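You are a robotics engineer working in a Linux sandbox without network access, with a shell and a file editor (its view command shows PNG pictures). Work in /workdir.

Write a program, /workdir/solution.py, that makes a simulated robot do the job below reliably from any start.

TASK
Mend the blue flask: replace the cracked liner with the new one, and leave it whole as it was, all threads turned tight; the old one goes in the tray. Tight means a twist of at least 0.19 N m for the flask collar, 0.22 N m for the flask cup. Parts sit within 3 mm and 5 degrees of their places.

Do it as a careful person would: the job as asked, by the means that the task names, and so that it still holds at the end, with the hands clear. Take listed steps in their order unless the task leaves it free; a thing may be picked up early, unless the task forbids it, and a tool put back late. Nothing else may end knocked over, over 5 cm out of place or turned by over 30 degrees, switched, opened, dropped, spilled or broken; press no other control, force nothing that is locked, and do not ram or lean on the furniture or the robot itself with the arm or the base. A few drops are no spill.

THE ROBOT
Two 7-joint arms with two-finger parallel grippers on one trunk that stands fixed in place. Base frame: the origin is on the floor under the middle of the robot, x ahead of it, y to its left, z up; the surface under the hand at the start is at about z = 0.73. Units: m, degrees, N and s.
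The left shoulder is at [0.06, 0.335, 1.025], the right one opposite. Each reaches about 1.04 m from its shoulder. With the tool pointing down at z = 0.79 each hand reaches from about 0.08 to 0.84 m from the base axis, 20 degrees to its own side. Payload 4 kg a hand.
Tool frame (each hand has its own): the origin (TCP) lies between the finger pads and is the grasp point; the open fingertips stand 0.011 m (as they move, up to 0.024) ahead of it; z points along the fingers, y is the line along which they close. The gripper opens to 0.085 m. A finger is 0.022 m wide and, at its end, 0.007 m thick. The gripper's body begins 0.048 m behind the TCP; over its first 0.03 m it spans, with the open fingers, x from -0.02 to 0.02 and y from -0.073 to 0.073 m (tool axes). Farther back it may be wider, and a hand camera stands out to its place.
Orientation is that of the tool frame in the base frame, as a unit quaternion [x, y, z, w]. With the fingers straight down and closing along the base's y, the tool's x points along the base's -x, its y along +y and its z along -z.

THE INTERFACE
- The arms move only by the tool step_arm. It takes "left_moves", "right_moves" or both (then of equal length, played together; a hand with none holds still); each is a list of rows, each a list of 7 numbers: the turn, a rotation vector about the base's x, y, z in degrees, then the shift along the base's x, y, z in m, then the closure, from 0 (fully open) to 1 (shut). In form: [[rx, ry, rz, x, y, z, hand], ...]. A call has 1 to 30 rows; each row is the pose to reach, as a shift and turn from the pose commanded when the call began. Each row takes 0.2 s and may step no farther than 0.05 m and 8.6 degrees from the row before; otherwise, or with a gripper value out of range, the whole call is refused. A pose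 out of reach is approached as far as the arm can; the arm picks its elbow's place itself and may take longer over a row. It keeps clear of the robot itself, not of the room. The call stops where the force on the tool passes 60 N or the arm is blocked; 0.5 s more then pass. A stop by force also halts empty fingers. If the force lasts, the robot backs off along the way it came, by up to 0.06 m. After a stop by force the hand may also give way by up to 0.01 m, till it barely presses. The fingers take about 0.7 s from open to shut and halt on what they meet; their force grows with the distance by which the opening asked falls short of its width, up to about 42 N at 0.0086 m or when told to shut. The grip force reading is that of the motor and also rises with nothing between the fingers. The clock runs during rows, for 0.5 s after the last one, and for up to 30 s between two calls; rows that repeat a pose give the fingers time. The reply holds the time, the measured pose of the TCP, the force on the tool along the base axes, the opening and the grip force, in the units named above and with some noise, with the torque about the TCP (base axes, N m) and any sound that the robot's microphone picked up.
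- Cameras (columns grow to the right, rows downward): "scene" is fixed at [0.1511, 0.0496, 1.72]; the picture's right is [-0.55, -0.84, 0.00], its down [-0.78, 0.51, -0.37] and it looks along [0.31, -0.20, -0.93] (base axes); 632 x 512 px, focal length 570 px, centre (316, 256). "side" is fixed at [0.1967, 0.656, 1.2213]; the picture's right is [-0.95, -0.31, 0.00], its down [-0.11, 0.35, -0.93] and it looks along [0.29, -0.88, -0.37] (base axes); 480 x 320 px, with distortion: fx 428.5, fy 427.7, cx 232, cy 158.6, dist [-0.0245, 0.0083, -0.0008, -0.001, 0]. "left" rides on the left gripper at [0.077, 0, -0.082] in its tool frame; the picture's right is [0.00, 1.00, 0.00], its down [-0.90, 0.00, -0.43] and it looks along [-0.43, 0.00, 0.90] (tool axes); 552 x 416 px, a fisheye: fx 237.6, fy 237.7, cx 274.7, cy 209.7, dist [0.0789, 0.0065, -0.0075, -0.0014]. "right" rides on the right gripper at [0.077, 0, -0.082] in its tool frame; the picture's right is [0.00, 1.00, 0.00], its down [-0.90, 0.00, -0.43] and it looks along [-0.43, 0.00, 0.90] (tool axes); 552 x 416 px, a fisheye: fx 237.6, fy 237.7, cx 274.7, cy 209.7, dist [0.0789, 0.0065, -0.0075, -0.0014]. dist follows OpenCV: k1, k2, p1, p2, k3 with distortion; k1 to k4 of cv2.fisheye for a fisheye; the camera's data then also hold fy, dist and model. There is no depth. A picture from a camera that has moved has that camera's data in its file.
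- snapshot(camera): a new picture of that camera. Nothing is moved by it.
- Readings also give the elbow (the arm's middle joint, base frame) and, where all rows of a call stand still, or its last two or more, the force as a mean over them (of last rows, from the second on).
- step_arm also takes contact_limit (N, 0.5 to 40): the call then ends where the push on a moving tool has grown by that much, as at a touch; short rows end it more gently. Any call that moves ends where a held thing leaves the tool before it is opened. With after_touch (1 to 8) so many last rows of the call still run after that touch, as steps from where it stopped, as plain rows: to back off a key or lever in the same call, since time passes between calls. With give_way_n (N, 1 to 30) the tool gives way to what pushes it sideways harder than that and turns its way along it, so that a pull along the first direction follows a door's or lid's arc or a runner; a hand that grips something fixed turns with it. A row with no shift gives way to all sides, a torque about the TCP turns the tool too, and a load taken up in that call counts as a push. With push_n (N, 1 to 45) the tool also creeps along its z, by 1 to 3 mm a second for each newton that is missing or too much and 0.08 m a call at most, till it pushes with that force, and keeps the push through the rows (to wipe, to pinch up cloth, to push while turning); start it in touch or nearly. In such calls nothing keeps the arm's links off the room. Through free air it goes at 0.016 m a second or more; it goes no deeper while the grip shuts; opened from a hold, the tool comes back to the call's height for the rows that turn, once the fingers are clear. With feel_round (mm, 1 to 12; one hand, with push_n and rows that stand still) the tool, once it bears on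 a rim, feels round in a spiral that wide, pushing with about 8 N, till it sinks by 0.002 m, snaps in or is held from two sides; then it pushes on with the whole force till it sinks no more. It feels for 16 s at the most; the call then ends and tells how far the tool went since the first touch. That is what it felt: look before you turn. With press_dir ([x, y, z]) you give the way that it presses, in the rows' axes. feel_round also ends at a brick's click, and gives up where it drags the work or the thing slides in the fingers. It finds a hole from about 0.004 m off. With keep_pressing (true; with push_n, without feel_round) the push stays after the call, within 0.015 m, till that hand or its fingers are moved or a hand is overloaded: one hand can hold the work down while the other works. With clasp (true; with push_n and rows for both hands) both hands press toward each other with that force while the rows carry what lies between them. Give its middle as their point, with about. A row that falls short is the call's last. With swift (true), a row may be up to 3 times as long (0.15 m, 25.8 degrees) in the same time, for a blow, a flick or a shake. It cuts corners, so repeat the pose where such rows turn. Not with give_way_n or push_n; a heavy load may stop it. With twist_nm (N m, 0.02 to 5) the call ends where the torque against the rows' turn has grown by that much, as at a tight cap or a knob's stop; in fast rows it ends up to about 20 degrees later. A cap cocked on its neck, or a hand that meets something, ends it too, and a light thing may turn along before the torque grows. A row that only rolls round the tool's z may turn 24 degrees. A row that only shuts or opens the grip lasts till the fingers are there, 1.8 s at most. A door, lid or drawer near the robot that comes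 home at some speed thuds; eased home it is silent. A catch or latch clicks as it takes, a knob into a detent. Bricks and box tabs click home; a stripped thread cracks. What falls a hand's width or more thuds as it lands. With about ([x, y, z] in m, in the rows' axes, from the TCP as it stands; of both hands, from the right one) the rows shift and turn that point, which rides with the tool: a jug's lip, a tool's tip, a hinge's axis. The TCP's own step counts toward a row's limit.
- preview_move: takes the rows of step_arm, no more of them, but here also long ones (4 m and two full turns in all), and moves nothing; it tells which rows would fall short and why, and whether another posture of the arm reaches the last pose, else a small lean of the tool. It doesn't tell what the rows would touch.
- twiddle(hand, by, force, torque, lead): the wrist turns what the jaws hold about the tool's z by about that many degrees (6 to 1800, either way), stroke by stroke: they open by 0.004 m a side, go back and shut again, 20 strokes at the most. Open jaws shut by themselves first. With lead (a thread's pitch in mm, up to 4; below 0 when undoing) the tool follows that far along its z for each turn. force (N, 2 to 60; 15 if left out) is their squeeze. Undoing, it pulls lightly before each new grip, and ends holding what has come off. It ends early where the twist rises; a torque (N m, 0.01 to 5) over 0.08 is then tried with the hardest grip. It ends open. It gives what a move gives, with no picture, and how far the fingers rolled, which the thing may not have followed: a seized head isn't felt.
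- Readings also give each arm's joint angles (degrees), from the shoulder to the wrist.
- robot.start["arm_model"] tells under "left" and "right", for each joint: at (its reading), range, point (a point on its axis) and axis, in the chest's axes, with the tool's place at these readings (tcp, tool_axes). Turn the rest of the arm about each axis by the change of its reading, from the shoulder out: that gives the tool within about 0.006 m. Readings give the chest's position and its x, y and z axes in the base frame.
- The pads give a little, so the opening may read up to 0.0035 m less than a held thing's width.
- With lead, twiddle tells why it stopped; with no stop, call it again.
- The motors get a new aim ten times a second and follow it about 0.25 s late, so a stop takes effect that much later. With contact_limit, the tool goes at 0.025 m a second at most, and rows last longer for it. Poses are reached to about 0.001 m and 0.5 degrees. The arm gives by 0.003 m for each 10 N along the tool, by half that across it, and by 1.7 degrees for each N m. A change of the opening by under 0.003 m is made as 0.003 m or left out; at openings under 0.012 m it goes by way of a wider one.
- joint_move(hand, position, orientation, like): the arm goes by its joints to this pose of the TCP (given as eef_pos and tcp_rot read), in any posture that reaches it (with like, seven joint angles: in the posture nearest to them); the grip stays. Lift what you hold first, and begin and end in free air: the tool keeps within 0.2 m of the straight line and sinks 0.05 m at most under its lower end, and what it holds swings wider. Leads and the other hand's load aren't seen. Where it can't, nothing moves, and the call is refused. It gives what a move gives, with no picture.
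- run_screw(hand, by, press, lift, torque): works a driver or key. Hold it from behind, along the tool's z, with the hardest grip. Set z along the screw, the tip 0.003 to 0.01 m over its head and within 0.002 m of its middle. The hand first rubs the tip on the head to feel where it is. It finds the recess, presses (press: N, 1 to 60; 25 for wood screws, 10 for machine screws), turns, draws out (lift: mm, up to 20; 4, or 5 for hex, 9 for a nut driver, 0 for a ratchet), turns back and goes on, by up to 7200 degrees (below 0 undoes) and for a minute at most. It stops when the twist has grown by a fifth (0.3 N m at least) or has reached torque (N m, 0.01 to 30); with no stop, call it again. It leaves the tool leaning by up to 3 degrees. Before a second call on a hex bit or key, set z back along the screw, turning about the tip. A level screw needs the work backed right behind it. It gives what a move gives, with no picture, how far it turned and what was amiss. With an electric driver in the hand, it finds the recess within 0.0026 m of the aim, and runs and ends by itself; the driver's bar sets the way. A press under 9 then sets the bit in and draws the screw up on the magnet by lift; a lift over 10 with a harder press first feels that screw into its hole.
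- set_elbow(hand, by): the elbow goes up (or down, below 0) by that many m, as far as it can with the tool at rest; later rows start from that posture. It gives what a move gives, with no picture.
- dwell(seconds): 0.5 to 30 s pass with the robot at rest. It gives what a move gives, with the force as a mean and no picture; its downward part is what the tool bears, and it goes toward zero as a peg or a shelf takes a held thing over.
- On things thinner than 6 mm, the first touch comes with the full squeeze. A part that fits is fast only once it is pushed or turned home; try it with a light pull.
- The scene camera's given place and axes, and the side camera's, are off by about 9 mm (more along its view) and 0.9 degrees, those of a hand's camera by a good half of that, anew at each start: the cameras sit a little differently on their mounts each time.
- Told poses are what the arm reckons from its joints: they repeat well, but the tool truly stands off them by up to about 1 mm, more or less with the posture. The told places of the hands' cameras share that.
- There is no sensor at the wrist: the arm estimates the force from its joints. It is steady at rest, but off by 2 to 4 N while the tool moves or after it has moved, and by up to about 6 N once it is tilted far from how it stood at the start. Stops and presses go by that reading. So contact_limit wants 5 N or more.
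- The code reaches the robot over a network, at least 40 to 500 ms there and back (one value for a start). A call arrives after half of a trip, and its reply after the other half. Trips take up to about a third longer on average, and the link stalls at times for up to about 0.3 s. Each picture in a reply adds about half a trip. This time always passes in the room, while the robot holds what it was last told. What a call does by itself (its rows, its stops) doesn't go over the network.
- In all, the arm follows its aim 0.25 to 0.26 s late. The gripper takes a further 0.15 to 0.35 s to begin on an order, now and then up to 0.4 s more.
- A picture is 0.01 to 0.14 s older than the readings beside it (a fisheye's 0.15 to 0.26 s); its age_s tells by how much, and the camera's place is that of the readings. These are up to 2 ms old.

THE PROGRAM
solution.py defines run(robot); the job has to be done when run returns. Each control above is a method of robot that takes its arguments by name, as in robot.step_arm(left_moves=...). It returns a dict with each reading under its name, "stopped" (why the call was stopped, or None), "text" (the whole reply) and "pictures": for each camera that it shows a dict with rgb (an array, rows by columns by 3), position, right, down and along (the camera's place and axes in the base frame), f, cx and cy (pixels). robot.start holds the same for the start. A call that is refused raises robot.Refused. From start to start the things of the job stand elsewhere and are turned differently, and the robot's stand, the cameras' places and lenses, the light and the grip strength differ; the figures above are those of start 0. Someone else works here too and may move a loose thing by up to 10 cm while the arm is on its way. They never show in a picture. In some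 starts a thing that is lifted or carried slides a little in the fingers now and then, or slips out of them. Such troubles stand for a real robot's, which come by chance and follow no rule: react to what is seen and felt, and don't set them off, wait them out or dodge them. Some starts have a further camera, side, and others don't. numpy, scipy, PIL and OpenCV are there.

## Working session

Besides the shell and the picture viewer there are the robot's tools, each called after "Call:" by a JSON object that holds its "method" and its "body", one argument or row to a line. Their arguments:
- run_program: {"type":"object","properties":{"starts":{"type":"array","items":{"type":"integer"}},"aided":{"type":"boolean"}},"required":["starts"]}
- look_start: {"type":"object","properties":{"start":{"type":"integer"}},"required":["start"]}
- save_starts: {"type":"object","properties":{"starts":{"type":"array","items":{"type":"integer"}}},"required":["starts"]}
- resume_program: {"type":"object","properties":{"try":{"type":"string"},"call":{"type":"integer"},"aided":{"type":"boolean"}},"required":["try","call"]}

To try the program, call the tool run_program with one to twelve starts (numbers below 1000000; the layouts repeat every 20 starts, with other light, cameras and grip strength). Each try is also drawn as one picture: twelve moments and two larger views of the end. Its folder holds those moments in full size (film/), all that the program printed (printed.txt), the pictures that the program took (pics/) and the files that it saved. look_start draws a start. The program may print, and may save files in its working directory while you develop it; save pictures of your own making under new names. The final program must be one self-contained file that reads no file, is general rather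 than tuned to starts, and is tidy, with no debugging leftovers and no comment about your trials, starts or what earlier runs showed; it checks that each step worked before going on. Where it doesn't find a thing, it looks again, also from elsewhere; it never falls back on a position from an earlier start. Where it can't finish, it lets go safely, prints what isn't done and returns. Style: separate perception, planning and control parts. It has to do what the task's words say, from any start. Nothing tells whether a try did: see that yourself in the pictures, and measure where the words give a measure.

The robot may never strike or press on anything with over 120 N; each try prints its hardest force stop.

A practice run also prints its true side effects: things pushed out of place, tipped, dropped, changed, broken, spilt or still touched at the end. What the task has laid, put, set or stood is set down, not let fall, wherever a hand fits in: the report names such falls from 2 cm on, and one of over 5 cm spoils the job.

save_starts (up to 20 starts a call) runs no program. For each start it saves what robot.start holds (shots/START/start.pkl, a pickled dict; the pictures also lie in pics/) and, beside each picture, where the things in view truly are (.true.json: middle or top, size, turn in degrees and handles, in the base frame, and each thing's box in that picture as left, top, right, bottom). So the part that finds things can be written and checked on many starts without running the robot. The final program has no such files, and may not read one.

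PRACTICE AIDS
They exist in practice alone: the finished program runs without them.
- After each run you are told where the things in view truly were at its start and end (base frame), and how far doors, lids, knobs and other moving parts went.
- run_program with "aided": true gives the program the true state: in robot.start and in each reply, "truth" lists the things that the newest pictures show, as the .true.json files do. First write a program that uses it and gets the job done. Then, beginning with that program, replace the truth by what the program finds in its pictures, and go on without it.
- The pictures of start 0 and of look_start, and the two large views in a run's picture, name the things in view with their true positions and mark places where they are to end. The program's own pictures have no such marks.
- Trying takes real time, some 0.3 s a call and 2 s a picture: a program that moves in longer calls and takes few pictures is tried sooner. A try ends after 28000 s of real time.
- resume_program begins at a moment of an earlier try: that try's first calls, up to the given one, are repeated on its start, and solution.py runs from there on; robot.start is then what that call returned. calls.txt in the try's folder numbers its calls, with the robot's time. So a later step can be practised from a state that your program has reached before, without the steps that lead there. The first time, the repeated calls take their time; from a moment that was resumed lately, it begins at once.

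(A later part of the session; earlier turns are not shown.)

```bash
cd /workdir; sed -n 1,290p src/f_job.py
```

```text
# ======================================================================================
# The job
# ======================================================================================

ATTEMPTS = 12
STROKE = 210.0              # of the wrist when it turns a thread
TIGHT, FIRM = 0.45, 0.75    # N m, with a wide margin over what either thread needs


class Job:
    """Works step by step from what is known of the scene; after a trouble it clears its hands and looks anew."""

    def __init__(self, robot):
        self.rig = Rig(robot)
        self.left, self.right = self.rig.left, self.rig.right
        self.scene = None
        self.home = None            # where the flask belongs
        self.secured = 0            # how many parts of the assembly are checked to be in place
        self.stowed = False         # whether the old liner is checked to be in the tray

    # ---- looking

    def tour(self, attempt):
        """Pictures of the table from many sides, taken with both hands."""
        hands, views = (self.left, self.right), []
        for hand in hands:
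            position, roll = hand.position + 0.02 * UP, -100 * hand.arm.side
            hand.change_posture(position, hand.arm.down(position, roll), hand.arm.upright_joints(position, roll))
        for poses in zip(*(hand.arm.survey_poses(attempt) for hand in hands)):
            self.rig.move(dict(zip(hands, poses)), settle=True)
            views += [hand.look() for hand in hands]
        self.rig.move({hand: hand.arm.rest_pose() for hand in hands})
        return views

    def survey(self, attempt):
        views = self.tour(attempt)
        if self.scene is None:
            for hand in (self.left, self.right):
                hand.camera.wood = learn_wood([view for view in views if view.camera is hand.camera])
            table, patches = calibrate(views)
            say('cal', table, self.left.camera.mount, self.left.camera.wood, self.right.camera.mount, self.right.camera.wood)
            if patches < 200:
                raise Trouble("the table top is not seen well enough")
            scene = read_scene(views, table, [OLD_LINER, COLLAR, STOPPER, CUP], {})
        else:
            scene = read_scene(views, self.scene.table, self.scene.fitted, self.scene.loose)
        if scene is None:
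            raise Trouble("the flask or the tray is not found")
        scene.barred = self.scene.barred if self.scene else ()
        self.scene, self.stowed = scene, False
        say('scene', [p.name for p in scene.fitted], scene.flask.xy, {p.name: q.xy for p, q in scene.loose.items()})

    def watch(self, views):
        """Follows the things that have been moved, as far as the views show them; tells whether any was."""
        scene = self.scene
        tray = find_tray(views, scene.table, scene.tray)
        moved, scene.tray = tray is not scene.tray, tray
        for part, known in list(scene.loose.items()):
            pose = track(part, views, known, partial(scene.vacant, part))
            if pose and np.linalg.norm(pose.xy - known.xy) > 0.01:
                scene.loose[part], moved = pose, True
                say('MOVED', part.name, known.xy, pose.xy)
        if scene.hold is None:
            pose = track(flask_shape(scene.fitted), views, scene.flask, None)
            if pose and np.linalg.norm(pose.xy - scene.flask.xy) > 0.01:
                say('MOVED flask', scene.flask.xy, pose.xy)
                scene.flask, moved = pose, True
        return moved

    def fly(self, hand, position, orientation):
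        """Takes an empty hand up, over to a place and down to it."""
        height = max(self.scene.table + TRAVEL_HEIGHT, position[2])
        if np.linalg.norm(hand.position[:2] - position[:2]) > 0.015:
            if hand.position[2] < height - 0.01:
                hand.go(at(hand.position, height))
            hand.raise_elbow()
            hand.go(at(position, height), orientation)
        if np.linalg.norm(hand.position - position) > 0.003 or abs(hand.orientation - orientation).max() > 0.02:
            hand.go(position, orientation, 0.02)

    def check_hold(self):
        """Makes sure that the flask still stands upright in the left hand; gives that hand's view."""
        view = self.left.look()
        if self.left.follow_load(view)[1]:
            raise Trouble("the flask has moved in the left hand")
        return view

    def measure_flask(self):
        """Finds the held flask's axis from two opposite sides, which cancels and corrects the camera's error."""
        scene, hand, views = self.scene, self.right, []
        shape = flask_shape(scene.fitted)
        above = at(scene.flask.xy, scene.table + TRAVEL_HEIGHT - 0.01)
        for roll in (90, -90):
            self.fly(hand, above, RIGHT.down(above, roll))
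            views.append(hand.look())
        side_view = self.check_hold()
        first, second = (fit(shape, [view], scene.flask, 0.006) for view in views)
        say('flask', [p.name for p in scene.fitted], first.xy, second.xy, round(first.quality, 2), round(second.quality, 2))
        if min(first.quality, second.quality) < SEEN or np.linalg.norm(first.xy - second.xy) > 0.008:
            raise Trouble("the flask does not look as it should")
        scene.flask = Pose((first.foot + second.foot) / 2, UP)
        views[0].trim(scene.flask.foot - first.foot)
        views[1].place(hand.camera.mount)
        if not scene.fitted:
            side_view.trim(scene.flask.foot - fit(CASING, [side_view], scene.flask, 0.005, 0.004).foot)
        self.watch(views)

    def lift_of(self, part):
        """How far over its place the holding hand's camera shows a threaded part; endless if it does not show it."""
        view, seat = self.left.look(), self.scene.flask.foot + part.seat * UP
        poses = [fit(part, [view], Pose(seat + lift * UP, UP), 0.007, 0.003) for lift in np.arange(0, 0.017, 0.004)]
        pose = max(poses, key=lambda pose: pose.quality)
        say('height', part.name, pose.foot - seat, round(pose.quality, 2))
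        return pose.foot[2] - seat[2] if pose.quality > 0.3 else np.inf

    def locate(self, hand, part):
        """Finds a loose part from high up and confirms it from just above; gives the orientation for the grip."""
        scene = self.scene
        if part not in scene.loose:
            raise Trouble(f"the {part.name} is not found")
        hand.set_gap(open_gap(part))
        for close in (False, True) * 4:
            known = scene.loose[part]
            plan = plan_grip(scene, hand.arm, part, known.foot)
            if plan is None:
                raise Trouble(f"the {part.name} cannot be gripped where it stands")
            orientation = plan[1]
            hover = known.foot[2] + part.height + 0.03 if close else scene.table + TRAVEL_HEIGHT
            self.fly(hand, at(grip_position(part, known.foot, orientation), hover), orientation)
            pose = track(part, [hand.look()], known, partial(scene.vacant, part))
            say('locate', part.name, close, pose and (pose.xy - known.xy, round(pose.quality, 2)))
            if pose and (not close or np.linalg.norm(pose.xy - known.xy) < 0.006):
                scene.loose[part] = Pose(scene.ground(pose.xy), UP)
                if close:
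                    return orientation
            elif not close:
                break
        raise Trouble(f"the {part.name} does not keep its place")

    # ---- moving parts

    def close_on(self, hand, part, foot, orientation):
        """Comes down over a part with open fingers and grips it."""
        position = grip_position(part, foot, orientation)
        hand.set_gap(open_gap(part))
        hand.go(at(position, foot[2] + part.height + 0.03), orientation, 0.02)
        if hand.feel(position - hand.position, 9.0):
            raise Trouble(f"the fingers met something on the way to the {part.name}")
        hand.grip(part, foot)

    def pick_up(self, hand, part):
        orientation = self.locate(hand, part)
        self.close_on(hand, part, self.scene.loose[part].foot, orientation)
        del self.scene.loose[part]
        hand.note_load()

    def carry(self, hand, xy, orientation, height):
        """Lifts the held part till its foot is at least at a height, and takes it over a place."""
        start = hand.load_pose
        route = plan_route(self.scene, hand.arm, hand.load.part, start.xy, xy, height)
        if route is None:
            raise Trouble(f"there is no free way for the {hand.load.part.name}")
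        waypoints, z = route
        step = 0.01 if z < self.scene.table + 0.05 else 0.025
        hand.bring(at(start.xy, z), hand.orientation, 0.02)
        hand.raise_elbow()
        for point in waypoints[:-1]:
            hand.bring(at(point, z), hand.arm.down(point, hand.roll, hand.load.lean), step)
        hand.bring(at(xy, z), orientation, step)

    def let_go(self, hand):
        if hand.load:
            hand.set_gap(open_gap(hand.load.part))
        hand.go(at(hand.position, max(self.scene.table + TRAVEL_HEIGHT, hand.position[2] + 0.04)))

    def set_down(self, hand, wish=None):
        """Carries the held part to a place that is seen to be free, the wished one if it is, and stands it there."""
        scene, part = self.scene, hand.load.part
        height = scene.over_flask if wish is None else scene.clearing_height(part)
        for _ in range(5):
            plan = plan_set_down(scene, hand.arm, hand.load, wish)
            if plan is None:
                raise Trouble(f"there is no room to set the {part.name} down")
            foot, orientation = plan
            self.carry(hand, foot[:2], orientation, height)
            view = hand.look()
            if self.watch([view.past(part, hand.load_pose)]):
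                wish = None
            elif not hand.follow_load(view)[1]:
                break
        else:
            raise Trouble("things do not keep their places")
        if hand.load_pose.foot[2] > foot[2] + 0.05:
            hand.bring(foot + 0.04 * UP, orientation, 0.02)
        above = hand.lower(foot[2])
        say('down', part.name, hand.load_pose.foot - foot)
        if above > 0.026:
            raise Trouble(f"something is in the way of the {part.name}", (hand.arm, foot))
        scene.loose[part] = Pose(at(hand.load_pose.xy, foot[2]), UP)
        self.let_go(hand)

    def move_aside(self, part, arm, place):
        hand = self.left if arm is LEFT else self.right
        self.pick_up(hand, part)
        self.set_down(hand, place)
        hand.go(*arm.rest_pose())
        hand.set_gap(FULL_GAP)

    def make_room(self):
        """Takes a part away that hems another in or, if that does not help, lets the hands pass closer to things."""
        move = plan_making_room(self.scene)
        say('room', move and (move[0].name, move[1].side, move[2]))
        if move:
            self.move_aside(*move)
        elif self.scene.margin > LEAST_MARGIN:
            self.scene.margin = LEAST_MARGIN
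        else:
            raise Trouble("there is no room to work on the flask")

    # ---- holding the flask

    def take_hold(self):
        scene = self.scene
        plan = plan_work(scene)
        if plan is None:
            self.make_room()
            return
        hold, moves = plan
        say('hold', hold, [(part.name, arm.side, place) for part, arm, place in moves])
        for move in moves:
            self.move_aside(*move)
        if not hold_fits(scene, hold, 0.0):
            raise Trouble("something stands in the way of the hold")
        start = scene.flask.xy
        self.reach_for_flask(hold)
        if self.home is None:
            self.home = start
        if hold.lift:
            self.shift_flask(hold)

    def reach_for_flask(self, hold):
        """Brings the left hand beside the flask and, if nothing has been moved meanwhile, grips it."""
        scene, left = self.scene, self.left
        if left.points_down:
            left.change_posture(*SIDEWAYS_REST, SIDEWAYS_JOINTS)
        position, orientation = scene.hold_pose(scene.flask.xy, hold.azimuth, STANDOFF)
        left.go(at(position, scene.table + TRAVEL_HEIGHT), orientation)
        if self.watch([self.right.look(), left.look()]):
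            raise Trouble("something has been moved")
        scene.hold = hold
        self.grasp_flask((STANDOFF, STANDOFF / 2))

    def grasp_flask(self, stations):
        """Looks at the flask from stations on the way in, and closes the left hand round it."""
        scene, left, views = self.scene, self.left, []
        for back in stations:
            left.go(*scene.hold_pose(scene.flask.xy, scene.hold.azimuth, back), step=0.025)
            views.append(left.look())
            pose = fit(flask_shape(scene.fitted), views, scene.flask, 0.005 if back else 0.012)
            say('side', pose.foot - scene.flask.foot, round(pose.quality, 2))
            if pose.quality < SEEN:
                raise Trouble("the flask is not where it was")
            scene.flask = pose
        if left.feel(scene.hold_pose(scene.flask.xy, scene.hold.azimuth)[0] - left.position, 9.0):
            raise Trouble("the fingers met something on the way to the flask")
        left.grip(BARREL, scene.flask.foot)
        left.note_load()

    def shift_flask(self, way):
        """Carries the flask to a spot, lets it find its feet and grips it anew."""
        scene, left = self.scene, self.left
        for xy in (scene.flask.xy, way.spot):
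            left.bring(at(xy, scene.table + way.lift), left.orientation, 0.015)
        left.lower(scene.table)
        say('shift', left.load_pose.foot[2] - scene.table)
        scene.flask = Pose(at(left.load_pose.xy, scene.table), UP)
        left.set_gap(FULL_GAP)
        self.grasp_flask((0.0,))

    def release_flask(self):
        """Opens the left hand, draws it back from the flask and raises it."""
        scene, left = self.scene, self.left
        if left.load and left.load_pose.foot[2] > scene.table + 0.005:
            left.lower(scene.table)
            scene.flask = Pose(at(left.load_pose.xy, scene.table), UP)
        left.set_gap(FULL_GAP)
        ahead = at(heading(scene.hold.azimuth), 0.0)
        back = np.clip(STANDOFF - (scene.flask.foot - left.position) @ ahead, 0.0, STANDOFF)
```

```bash
cd /workdir; sed -n 291,540p src/f_job.py; cut -c1-300 runs/046_start4000/printed.txt | head -30; cat dev/x_tip.py; cat dev/mk.sh; cat dev/final.py
```

```text
        left.go(left.position - back * ahead, step=0.02)
        scene.hold = None
        left.go(at(left.position, scene.table + TRAVEL_HEIGHT))

    def put_flask_back(self):
        """Brings the flask back to its place if it was shifted, with another hold if need be, and lets go of it."""
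        scene = self.scene
        self.right.go(*RIGHT.rest_pose())
        if np.linalg.norm(scene.flask.xy - self.home) > 0.02:
            way = plan_return(scene, self.home)
            say('return', way, scene.hold)
            if way is None:
                print("The flask stays where it was worked on: the way back to its place is not free.")
            else:
                if scene.hold and scene.hold.azimuth != way.azimuth:
                    self.release_flask()
                if scene.hold is None:
                    self.reach_for_flask(way)
                self.shift_flask(way)
        if scene.hold:
            self.release_flask()
        self.home = None

    # ---- threads

    def regrip(self, part, undone, roll):
        """Opens, rolls the wrist and takes a threaded part again; undone is how far it stands from tight."""
        hand = self.right
        foot = self.scene.flask.foot + (part.seat + np.clip(part.pitch * undone / 360, 0, part.thread)) * UP
        hand.set_gap(open_gap(part))
        if hand.orientation[2, 2] < -0.999 and abs(roll - hand.roll) > 30:
            hand.turn(roll - hand.roll, 18)
        hand.go(foot + part.grip_height * UP, RIGHT.down(foot, roll))
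        hand.grip(part, foot)

    def unscrew(self, part, start):
        """Turns a part, which is undone by some angle at the start, stroke by stroke till a light pull frees it."""
        for undone in start + STROKE * np.arange(8):
            at_end = undone >= part.turns
            if at_end and self.pull_free():
                return
            if undone > start:
                self.regrip(part, undone, -STROKE / 2)
            if at_end:      # one that only rests on its thread will not turn back before it has been turned on a little
                self.right.turn(-30, 7.2, push_n=5, twist_nm=0.32)
            if self.right.turn(STROKE, 7.5, part.pitch * STROKE / 360):
                raise Trouble(f"the {part.name} does not turn")
        raise Trouble(f"the {part.name} does not come off")

    def twist(self, samples):
        """The torque between the two hands about the vertical, as both feel it."""
        total = 0.0
        for sample in range(samples):
            if sample:
                self.rig.call("dwell", seconds=0.5)
            total += self.right.reading("ft_torque")[2] - self.left.reading("ft_torque")[2]
        return total / (2 * samples)

    def tighten(self, slack, undone):
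        """Turns on in small steps; tells whether it is tight, which takes a firmer twist short of the thread's end."""
        start = self.right.roll
        for _ in range(14):
            self.right.turn(-1.5, 1.5)
            say('tight', round(self.right.roll, 1), round(self.twist(1) - slack, 2))
            needed = TIGHT if start - self.right.roll > undone + 5 else FIRM
            if self.twist(1) - slack > needed and self.twist(4) - slack > TIGHT:
                return True
        return False

    def screw_on(self, part):
        hand, undone = self.right, part.turns
        self.regrip(part, undone, STROKE / 2)
        slack = self.twist(4)
        for _ in range(16):
            if hand.roll < 20 - STROKE / 2:
                self.regrip(part, undone, STROKE / 2)
            start, room = hand.roll, hand.roll + STROKE / 2
            angle, pace = (undone - 40, 7.2) if undone > 60 else (75, 2.5)
            stopped = hand.turn(-min(angle, room), pace, push_n=5, twist_nm=0.32)
            say('screw', part.name, stopped, round(undone - start + hand.roll), hand.position, round(slack, 2))
            if stopped and self.tighten(slack, undone - start + hand.roll):
                say('TIGHT at', round(undone - start + hand.roll))
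                return
            undone -= start - hand.roll
        raise Trouble(f"the {part.name} does not get tight")

    # ---- taking apart and putting together

    def pull_free(self):
        """Tries the gripped part with two light pulls; tells whether it came off, and eases back if it did not."""
        left, right, part = self.left, self.right, self.right.load.part
        before = {hand: (hand.position, hand.orientation) for hand in (left, right)}
        apart = right.position[2] - left.position[2]
        right.note_load()
        self.scene.fitted.remove(part)
        for _ in range(2):
            right.feel(0.012 * UP, 15.0, 20 * (part is CUP))
            say('pull', part.name, round(right.position[2] - left.position[2] - apart, 4), right.reading('wrist_force'))
            if right.position[2] - left.position[2] > apart + 0.008:
                if left.load_pose.foot[2] > self.scene.table + 0.003:
                    left.go(*before[left], 0.004)
                return True
        self.scene.fitted.append(part)
        self.rig.move(before, 0.004, settle=True)
        return False

    def take_off(self, part):
        scene, hand = self.scene, self.right
        self.measure_flask()
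        loose = part.pitch > 0 and self.lift_of(part) > 0.0035
        foot = scene.flask.foot + (part.seat + loose * part.thread) * UP
        self.close_on(hand, part, foot, RIGHT.down(foot, -STROKE / 2 if part.pitch else -90))
        if part.pitch:
            self.unscrew(part, loose * part.turns)
        elif not self.pull_free():
            raise Trouble(f"the {part.name} is stuck")
        if part is CUP:     # it fits closely over the collar, and is kept turning so that it does not catch there
            hand.feel(0.04 * UP, 15.0, -0.6 * hand.roll)
        self.set_down(hand)

    def seat(self, part):
        """Lowers the held part into its place, feeling for the way in where it catches on a rim."""
        hand = self.right
        for attempt in range(3):
            if attempt:
                hand.feel_round(0.002 + 0.002 * attempt)
            above = hand.lower(self.scene.table + part.seat + part.thread)
            say('seat', part.name, round(above, 4), hand.load_pose.xy - self.scene.flask.xy)
            if above < (0.003 if part.pitch else 0.011):
                return
            if part.pitch and above < 0.02 and self.lift_of(part) < part.thread + 0.0025:
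                return
        raise Trouble(f"the {part.name} does not go into its place")

    def put_on(self, part):
        scene, hand = self.scene, self.right
        self.measure_flask()
        self.pick_up(hand, part)
        if not -2 < hand.load.lean < (26 if part is NEW_LINER else 2):
            self.set_down(hand)
            return
        orientation = RIGHT.down(scene.flask.xy, STROKE / 2 if part.pitch else 0, hand.load.lean)
        self.carry(hand, scene.flask.xy, orientation, scene.over_flask)
        sunk, turned = hand.follow_load(hand.look())
        if turned or sunk > 0.008:
            self.set_down(hand)
            return
        self.check_hold()
        self.seat(part)
        scene.fitted.append(part)
        if part.pitch:
            self.screw_on(part)
        self.let_go(hand)
        if part.pitch and self.lift_of(part) > 0.0025:
            raise Trouble(f"the {part.name} has not gone all the way down")
        self.secured += 1

    def stow_old_liner(self):
        """Sees that the old liner stands in the tray, and takes it there if it does not."""
        scene, hand = self.scene, self.right
        self.locate(hand, OLD_LINER)
        self.watch([hand.look()])
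        self.stowed = scene.tray.outside(scene.loose[OLD_LINER].xy) < -0.02
        if self.stowed:
            self.let_go(hand)
        else:
            self.pick_up(hand, OLD_LINER)
            self.set_down(hand)

    # ---- the whole

    def next_step(self):
        """What is to be done next; None once the job is done."""
        scene, whole = self.scene, self.secured == len(ASSEMBLY)
        if OLD_LINER in scene.loose and not scene.in_tray(scene.loose[OLD_LINER].xy):
            return self.stow_old_liner
        if whole and not self.stowed:
            return self.stow_old_liner
        if whole:
            return None if self.home is None else self.put_flask_back
        if scene.hold is None:
            return self.take_hold
        if len(scene.fitted) > self.secured:
            return partial(self.take_off, scene.fitted[-1])
        return partial(self.put_on, ASSEMBLY[self.secured])

    def clear_hands(self):
        """Stands down what is carried, lets go of the flask and brings both hands up to rest."""
        scene = self.scene
        for hand in (self.right, self.left):
            if hand.closure == 1.0 and not hand.load:
                hand.set_gap(min(hand.gap + 0.02, FULL_GAP))
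        for hand in (self.right, self.left):
            if hand.points_down:
                if hand.load and hand.load.part not in scene.fitted:
                    self.set_down(hand)
                self.let_go(hand)
                hand.go(*hand.arm.rest_pose())
                hand.set_gap(FULL_GAP)
            else:
                if scene.hold:
                    self.release_flask()
                hand.go(*SIDEWAYS_REST)

    def give_up(self):
        """Lets go of everything as gently as it can, and tells what is not done."""
        scene = self.scene
        for hand in (self.right, self.left) if scene else ():
            with suppress(Trouble):
                if hand.points_down and hand.load and hand.load.part not in scene.fitted:
                    hand.lower(scene.table)
                    self.let_go(hand)
        with suppress(Trouble):
            if scene:
                self.clear_hands()
        for part in ASSEMBLY[self.secured:]:
            print(f"Not done: the {part.name} is not known to be in place on the flask.")
        if not self.stowed:
            print("Not done: the cracked liner is not known to be in the tray.")

    def mend(self):
        for attempt in range(ATTEMPTS):
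            try:
                if self.scene:
                    self.clear_hands()
                self.survey(attempt)
                for _ in range(30):
                    step = self.next_step()
                    if step is None:
                        print("Done: the flask is mended and the cracked liner is in the tray.")
                        return
                    step()
            except Trouble as trouble:
                print(f"Trouble: {trouble}.")
                if self.scene:
                    self.scene.barred += trouble.barred
                say('TROUBLE', trouble)
            except (IndexError, ValueError) as error:
                print(f"Trouble: no sense can be made of what is seen ({error}).")
                say('TROUBLE CRASH', error)
        self.give_up()


def run(robot):
    Job(robot).mend()
{'stopped': None, 'text': 'every row is in reach', 'every row is in reach': '', 'truth': [{'name': 'flask casing', 'centre': [0.593, -0.05, 0.805], 'size': [0.065, 0.065, 0.15], 'yaw': -63.0, 'tilt': 0, 'foot_top_z': [0.73, 0.88]}, {'name': 'new liner', 'centre': [0.469, 0.128, 0.817], 'size': [0.04
{'stopped': None, 'text': 'right hand would fall short: row 2, 3 (row 2: joint 4 at its end (1 is at the shoulder); short by 0.298 m and 0.0 degrees; another posture of the arm reaches the last pose)', 'right hand would fall short': 'row 2, 3 (row 2: joint 4 at its end (1 is at the shoulder); short 
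{'stopped': None, 'text': 'right hand would fall short: row 1 (row 1: the arm would meet the other arm; short by 0.153 m and 0.0 degrees; no clear posture reaches the last pose from here; it does with the tool turned by [21.0, -21.0, 0.0] degrees about the base axes)', 'right hand would fall short':
{'stopped': None, 'text': 'right hand would fall short: row 1 (row 1: joint 6 at its end (1 is at the shoulder); short by 0.001 m and 43.0 degrees; no clear posture reaches the last pose from here; it does with the tool turned by [10.0, 0.0, -28.0] degrees about the base axes)', 'right hand would fa
{'stopped': None, 'text': 'right hand would fall short: row 1, 2, 3 (row 1: joint 6, 7 at its end (1 is at the shoulder); short by 0.002 m and 28.0 degrees; another posture of the arm reaches the last pose)', 'right hand would fall short': 'row 1, 2, 3 (row 1: joint 6, 7 at its end (1 is at the shou
{'stopped': None, 'text': 'right hand would fall short: row 2 (row 2: joint 4 at its end (1 is at the shoulder); short by 0.132 m and 33.0 degrees; no clear posture reaches the last pose from here; it does with the tool turned by [-4.0, 0.0, -14.0] degrees about the base axes)', 'right hand would fa


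# ---- development only: takes the flask apart, drops the parts with a slant and records a survey
import random as _random
class _End(BaseException): pass
_rng = None
def _drop(job, hand, part, height, lean, roll=None):
    scene = job.scene
    orientation = hand.arm.down(hand.position, _rng.uniform(-100, 100) if roll is None else roll, lean)
    xy = hand.load_pose.xy
    hand.bring(at(xy, scene.table + 0.23), hand.orientation)
    hand.bring(at(xy, scene.table + 0.23), orientation)
    hand.bring(at(xy, scene.table + height), orientation)
    hand.set_gap(open_gap(part))
    job.rig.call('dwell', seconds=3)
    job.let_go(hand)
    truth = [t for t in job.rig.call('snapshot', camera=hand.name).get('truth', []) if part.name in t['name']]
    t = truth[0] if truth else {}
    msg = f"DROP {part.name} h {height:.2f} lean {lean:.0f} at {xy.round(2)} -> {t.get('centre')} tilt {t.get('tilt')}"
    say(msg); print(msg)
def _mend(self):
    global _rng
    _rng = _random.Random(int(abs(self.rig.readings['right_eef_pos'][0]) * 1e5) + 7)
    self.survey(0)
    try:
        while self.scene.fitted:
            self.next_step()()
        self.clear_hands()
        self.survey(1)
        for part in _rng.sample(PARTS, 5):
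            if part is OLD_LINER and _rng.random() < 0.5: continue
            try:
                self.pick_up(self.right, part)
                if part.height > 0.1: _drop(self, self.right, part, _rng.uniform(0.02, 0.15), _rng.choice([-1, 1]) * _rng.uniform(12, 22))
                else: _drop(self, self.right, part, _rng.uniform(0.08, 0.2), _rng.choice([-1, 1]) * _rng.uniform(10, 35))
            except Trouble as e:
                print('T', e); self.clear_hands()
    except Trouble as e:
        print('T', e)
    self.clear_hands()
    say('FINAL TOUR'); self.tour(2)
Job.mend = _mend
#!/bin/bash
# mk.sh [experiment]: development build with the logging hook
cd /workdir; cat src/*.py "$@" dev/hook.py > solution.py; python -c "import solution"
# final.py: solution.py from src without the development logging
import glob,re,ast,builtins
s=''.join(open(p).read() for p in sorted(glob.glob('/workdir/src/*.py')))
s=s.replace('def say(*a):\n    pass\n\n\n','')
s=''.join(l for l in s.splitlines(True) if not re.match(r'\s*say\(',l) and l.strip()!='self.heights = heights')
assert 'say(' not in s
open('/workdir/solution.py','w').write(s)
for i,l in enumerate(s.splitlines(),1):
    if len(l)>120 or l!=l.rstrip(): print('LONG',i,len(l),l.strip()[:70])
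tree=ast.parse(s)
loads={n.id for n in ast.walk(tree) if isinstance(n,ast.Name) and isinstance(n.ctx,ast.Load)}|{n.attr for n in ast.walk(tree) if isinstance(n,ast.Attribute) and isinstance(n.ctx,ast.Load)}
for n in ast.walk(tree):
    if isinstance(n,(ast.FunctionDef,ast.ClassDef)) and n.name not in loads and not n.name.startswith('__') and n.name!='run': print('UNUSED def',n.name)
    if isinstance(n,(ast.Import,ast.ImportFrom)):
        for a in n.names:
            if (a.asname or a.name) not in loads: print('UNUSED import',a.name)
    if isinstance(n,ast.Attribute) and isinstance(n.ctx,ast.Store) and n.attr not in loads: print('UNUSED attr',n.attr)
    if isinstance(n,ast.FunctionDef):
        L={m.id for m in ast.walk(n) if isinstance(m,ast.Name) and isinstance(m.ctx,ast.Load)}
        S={m.id for m in ast.walk(n) if isinstance(m,ast.Name) and isinstance(m.ctx,ast.Store)}|{a.arg for a in n.args.args}
        for v in S-L-{'_','self'}: print('UNUSED var',n.name,v)
for n in tree.body:
    if isinstance(n,ast.Assign):
        for m in ast.walk(n):
            if isinstance(m,ast.Name) and isinstance(m.ctx,ast.Store) and m.id not in loads: print('UNUSED const',m.id)
print(len(s.splitlines()),'lines')
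```

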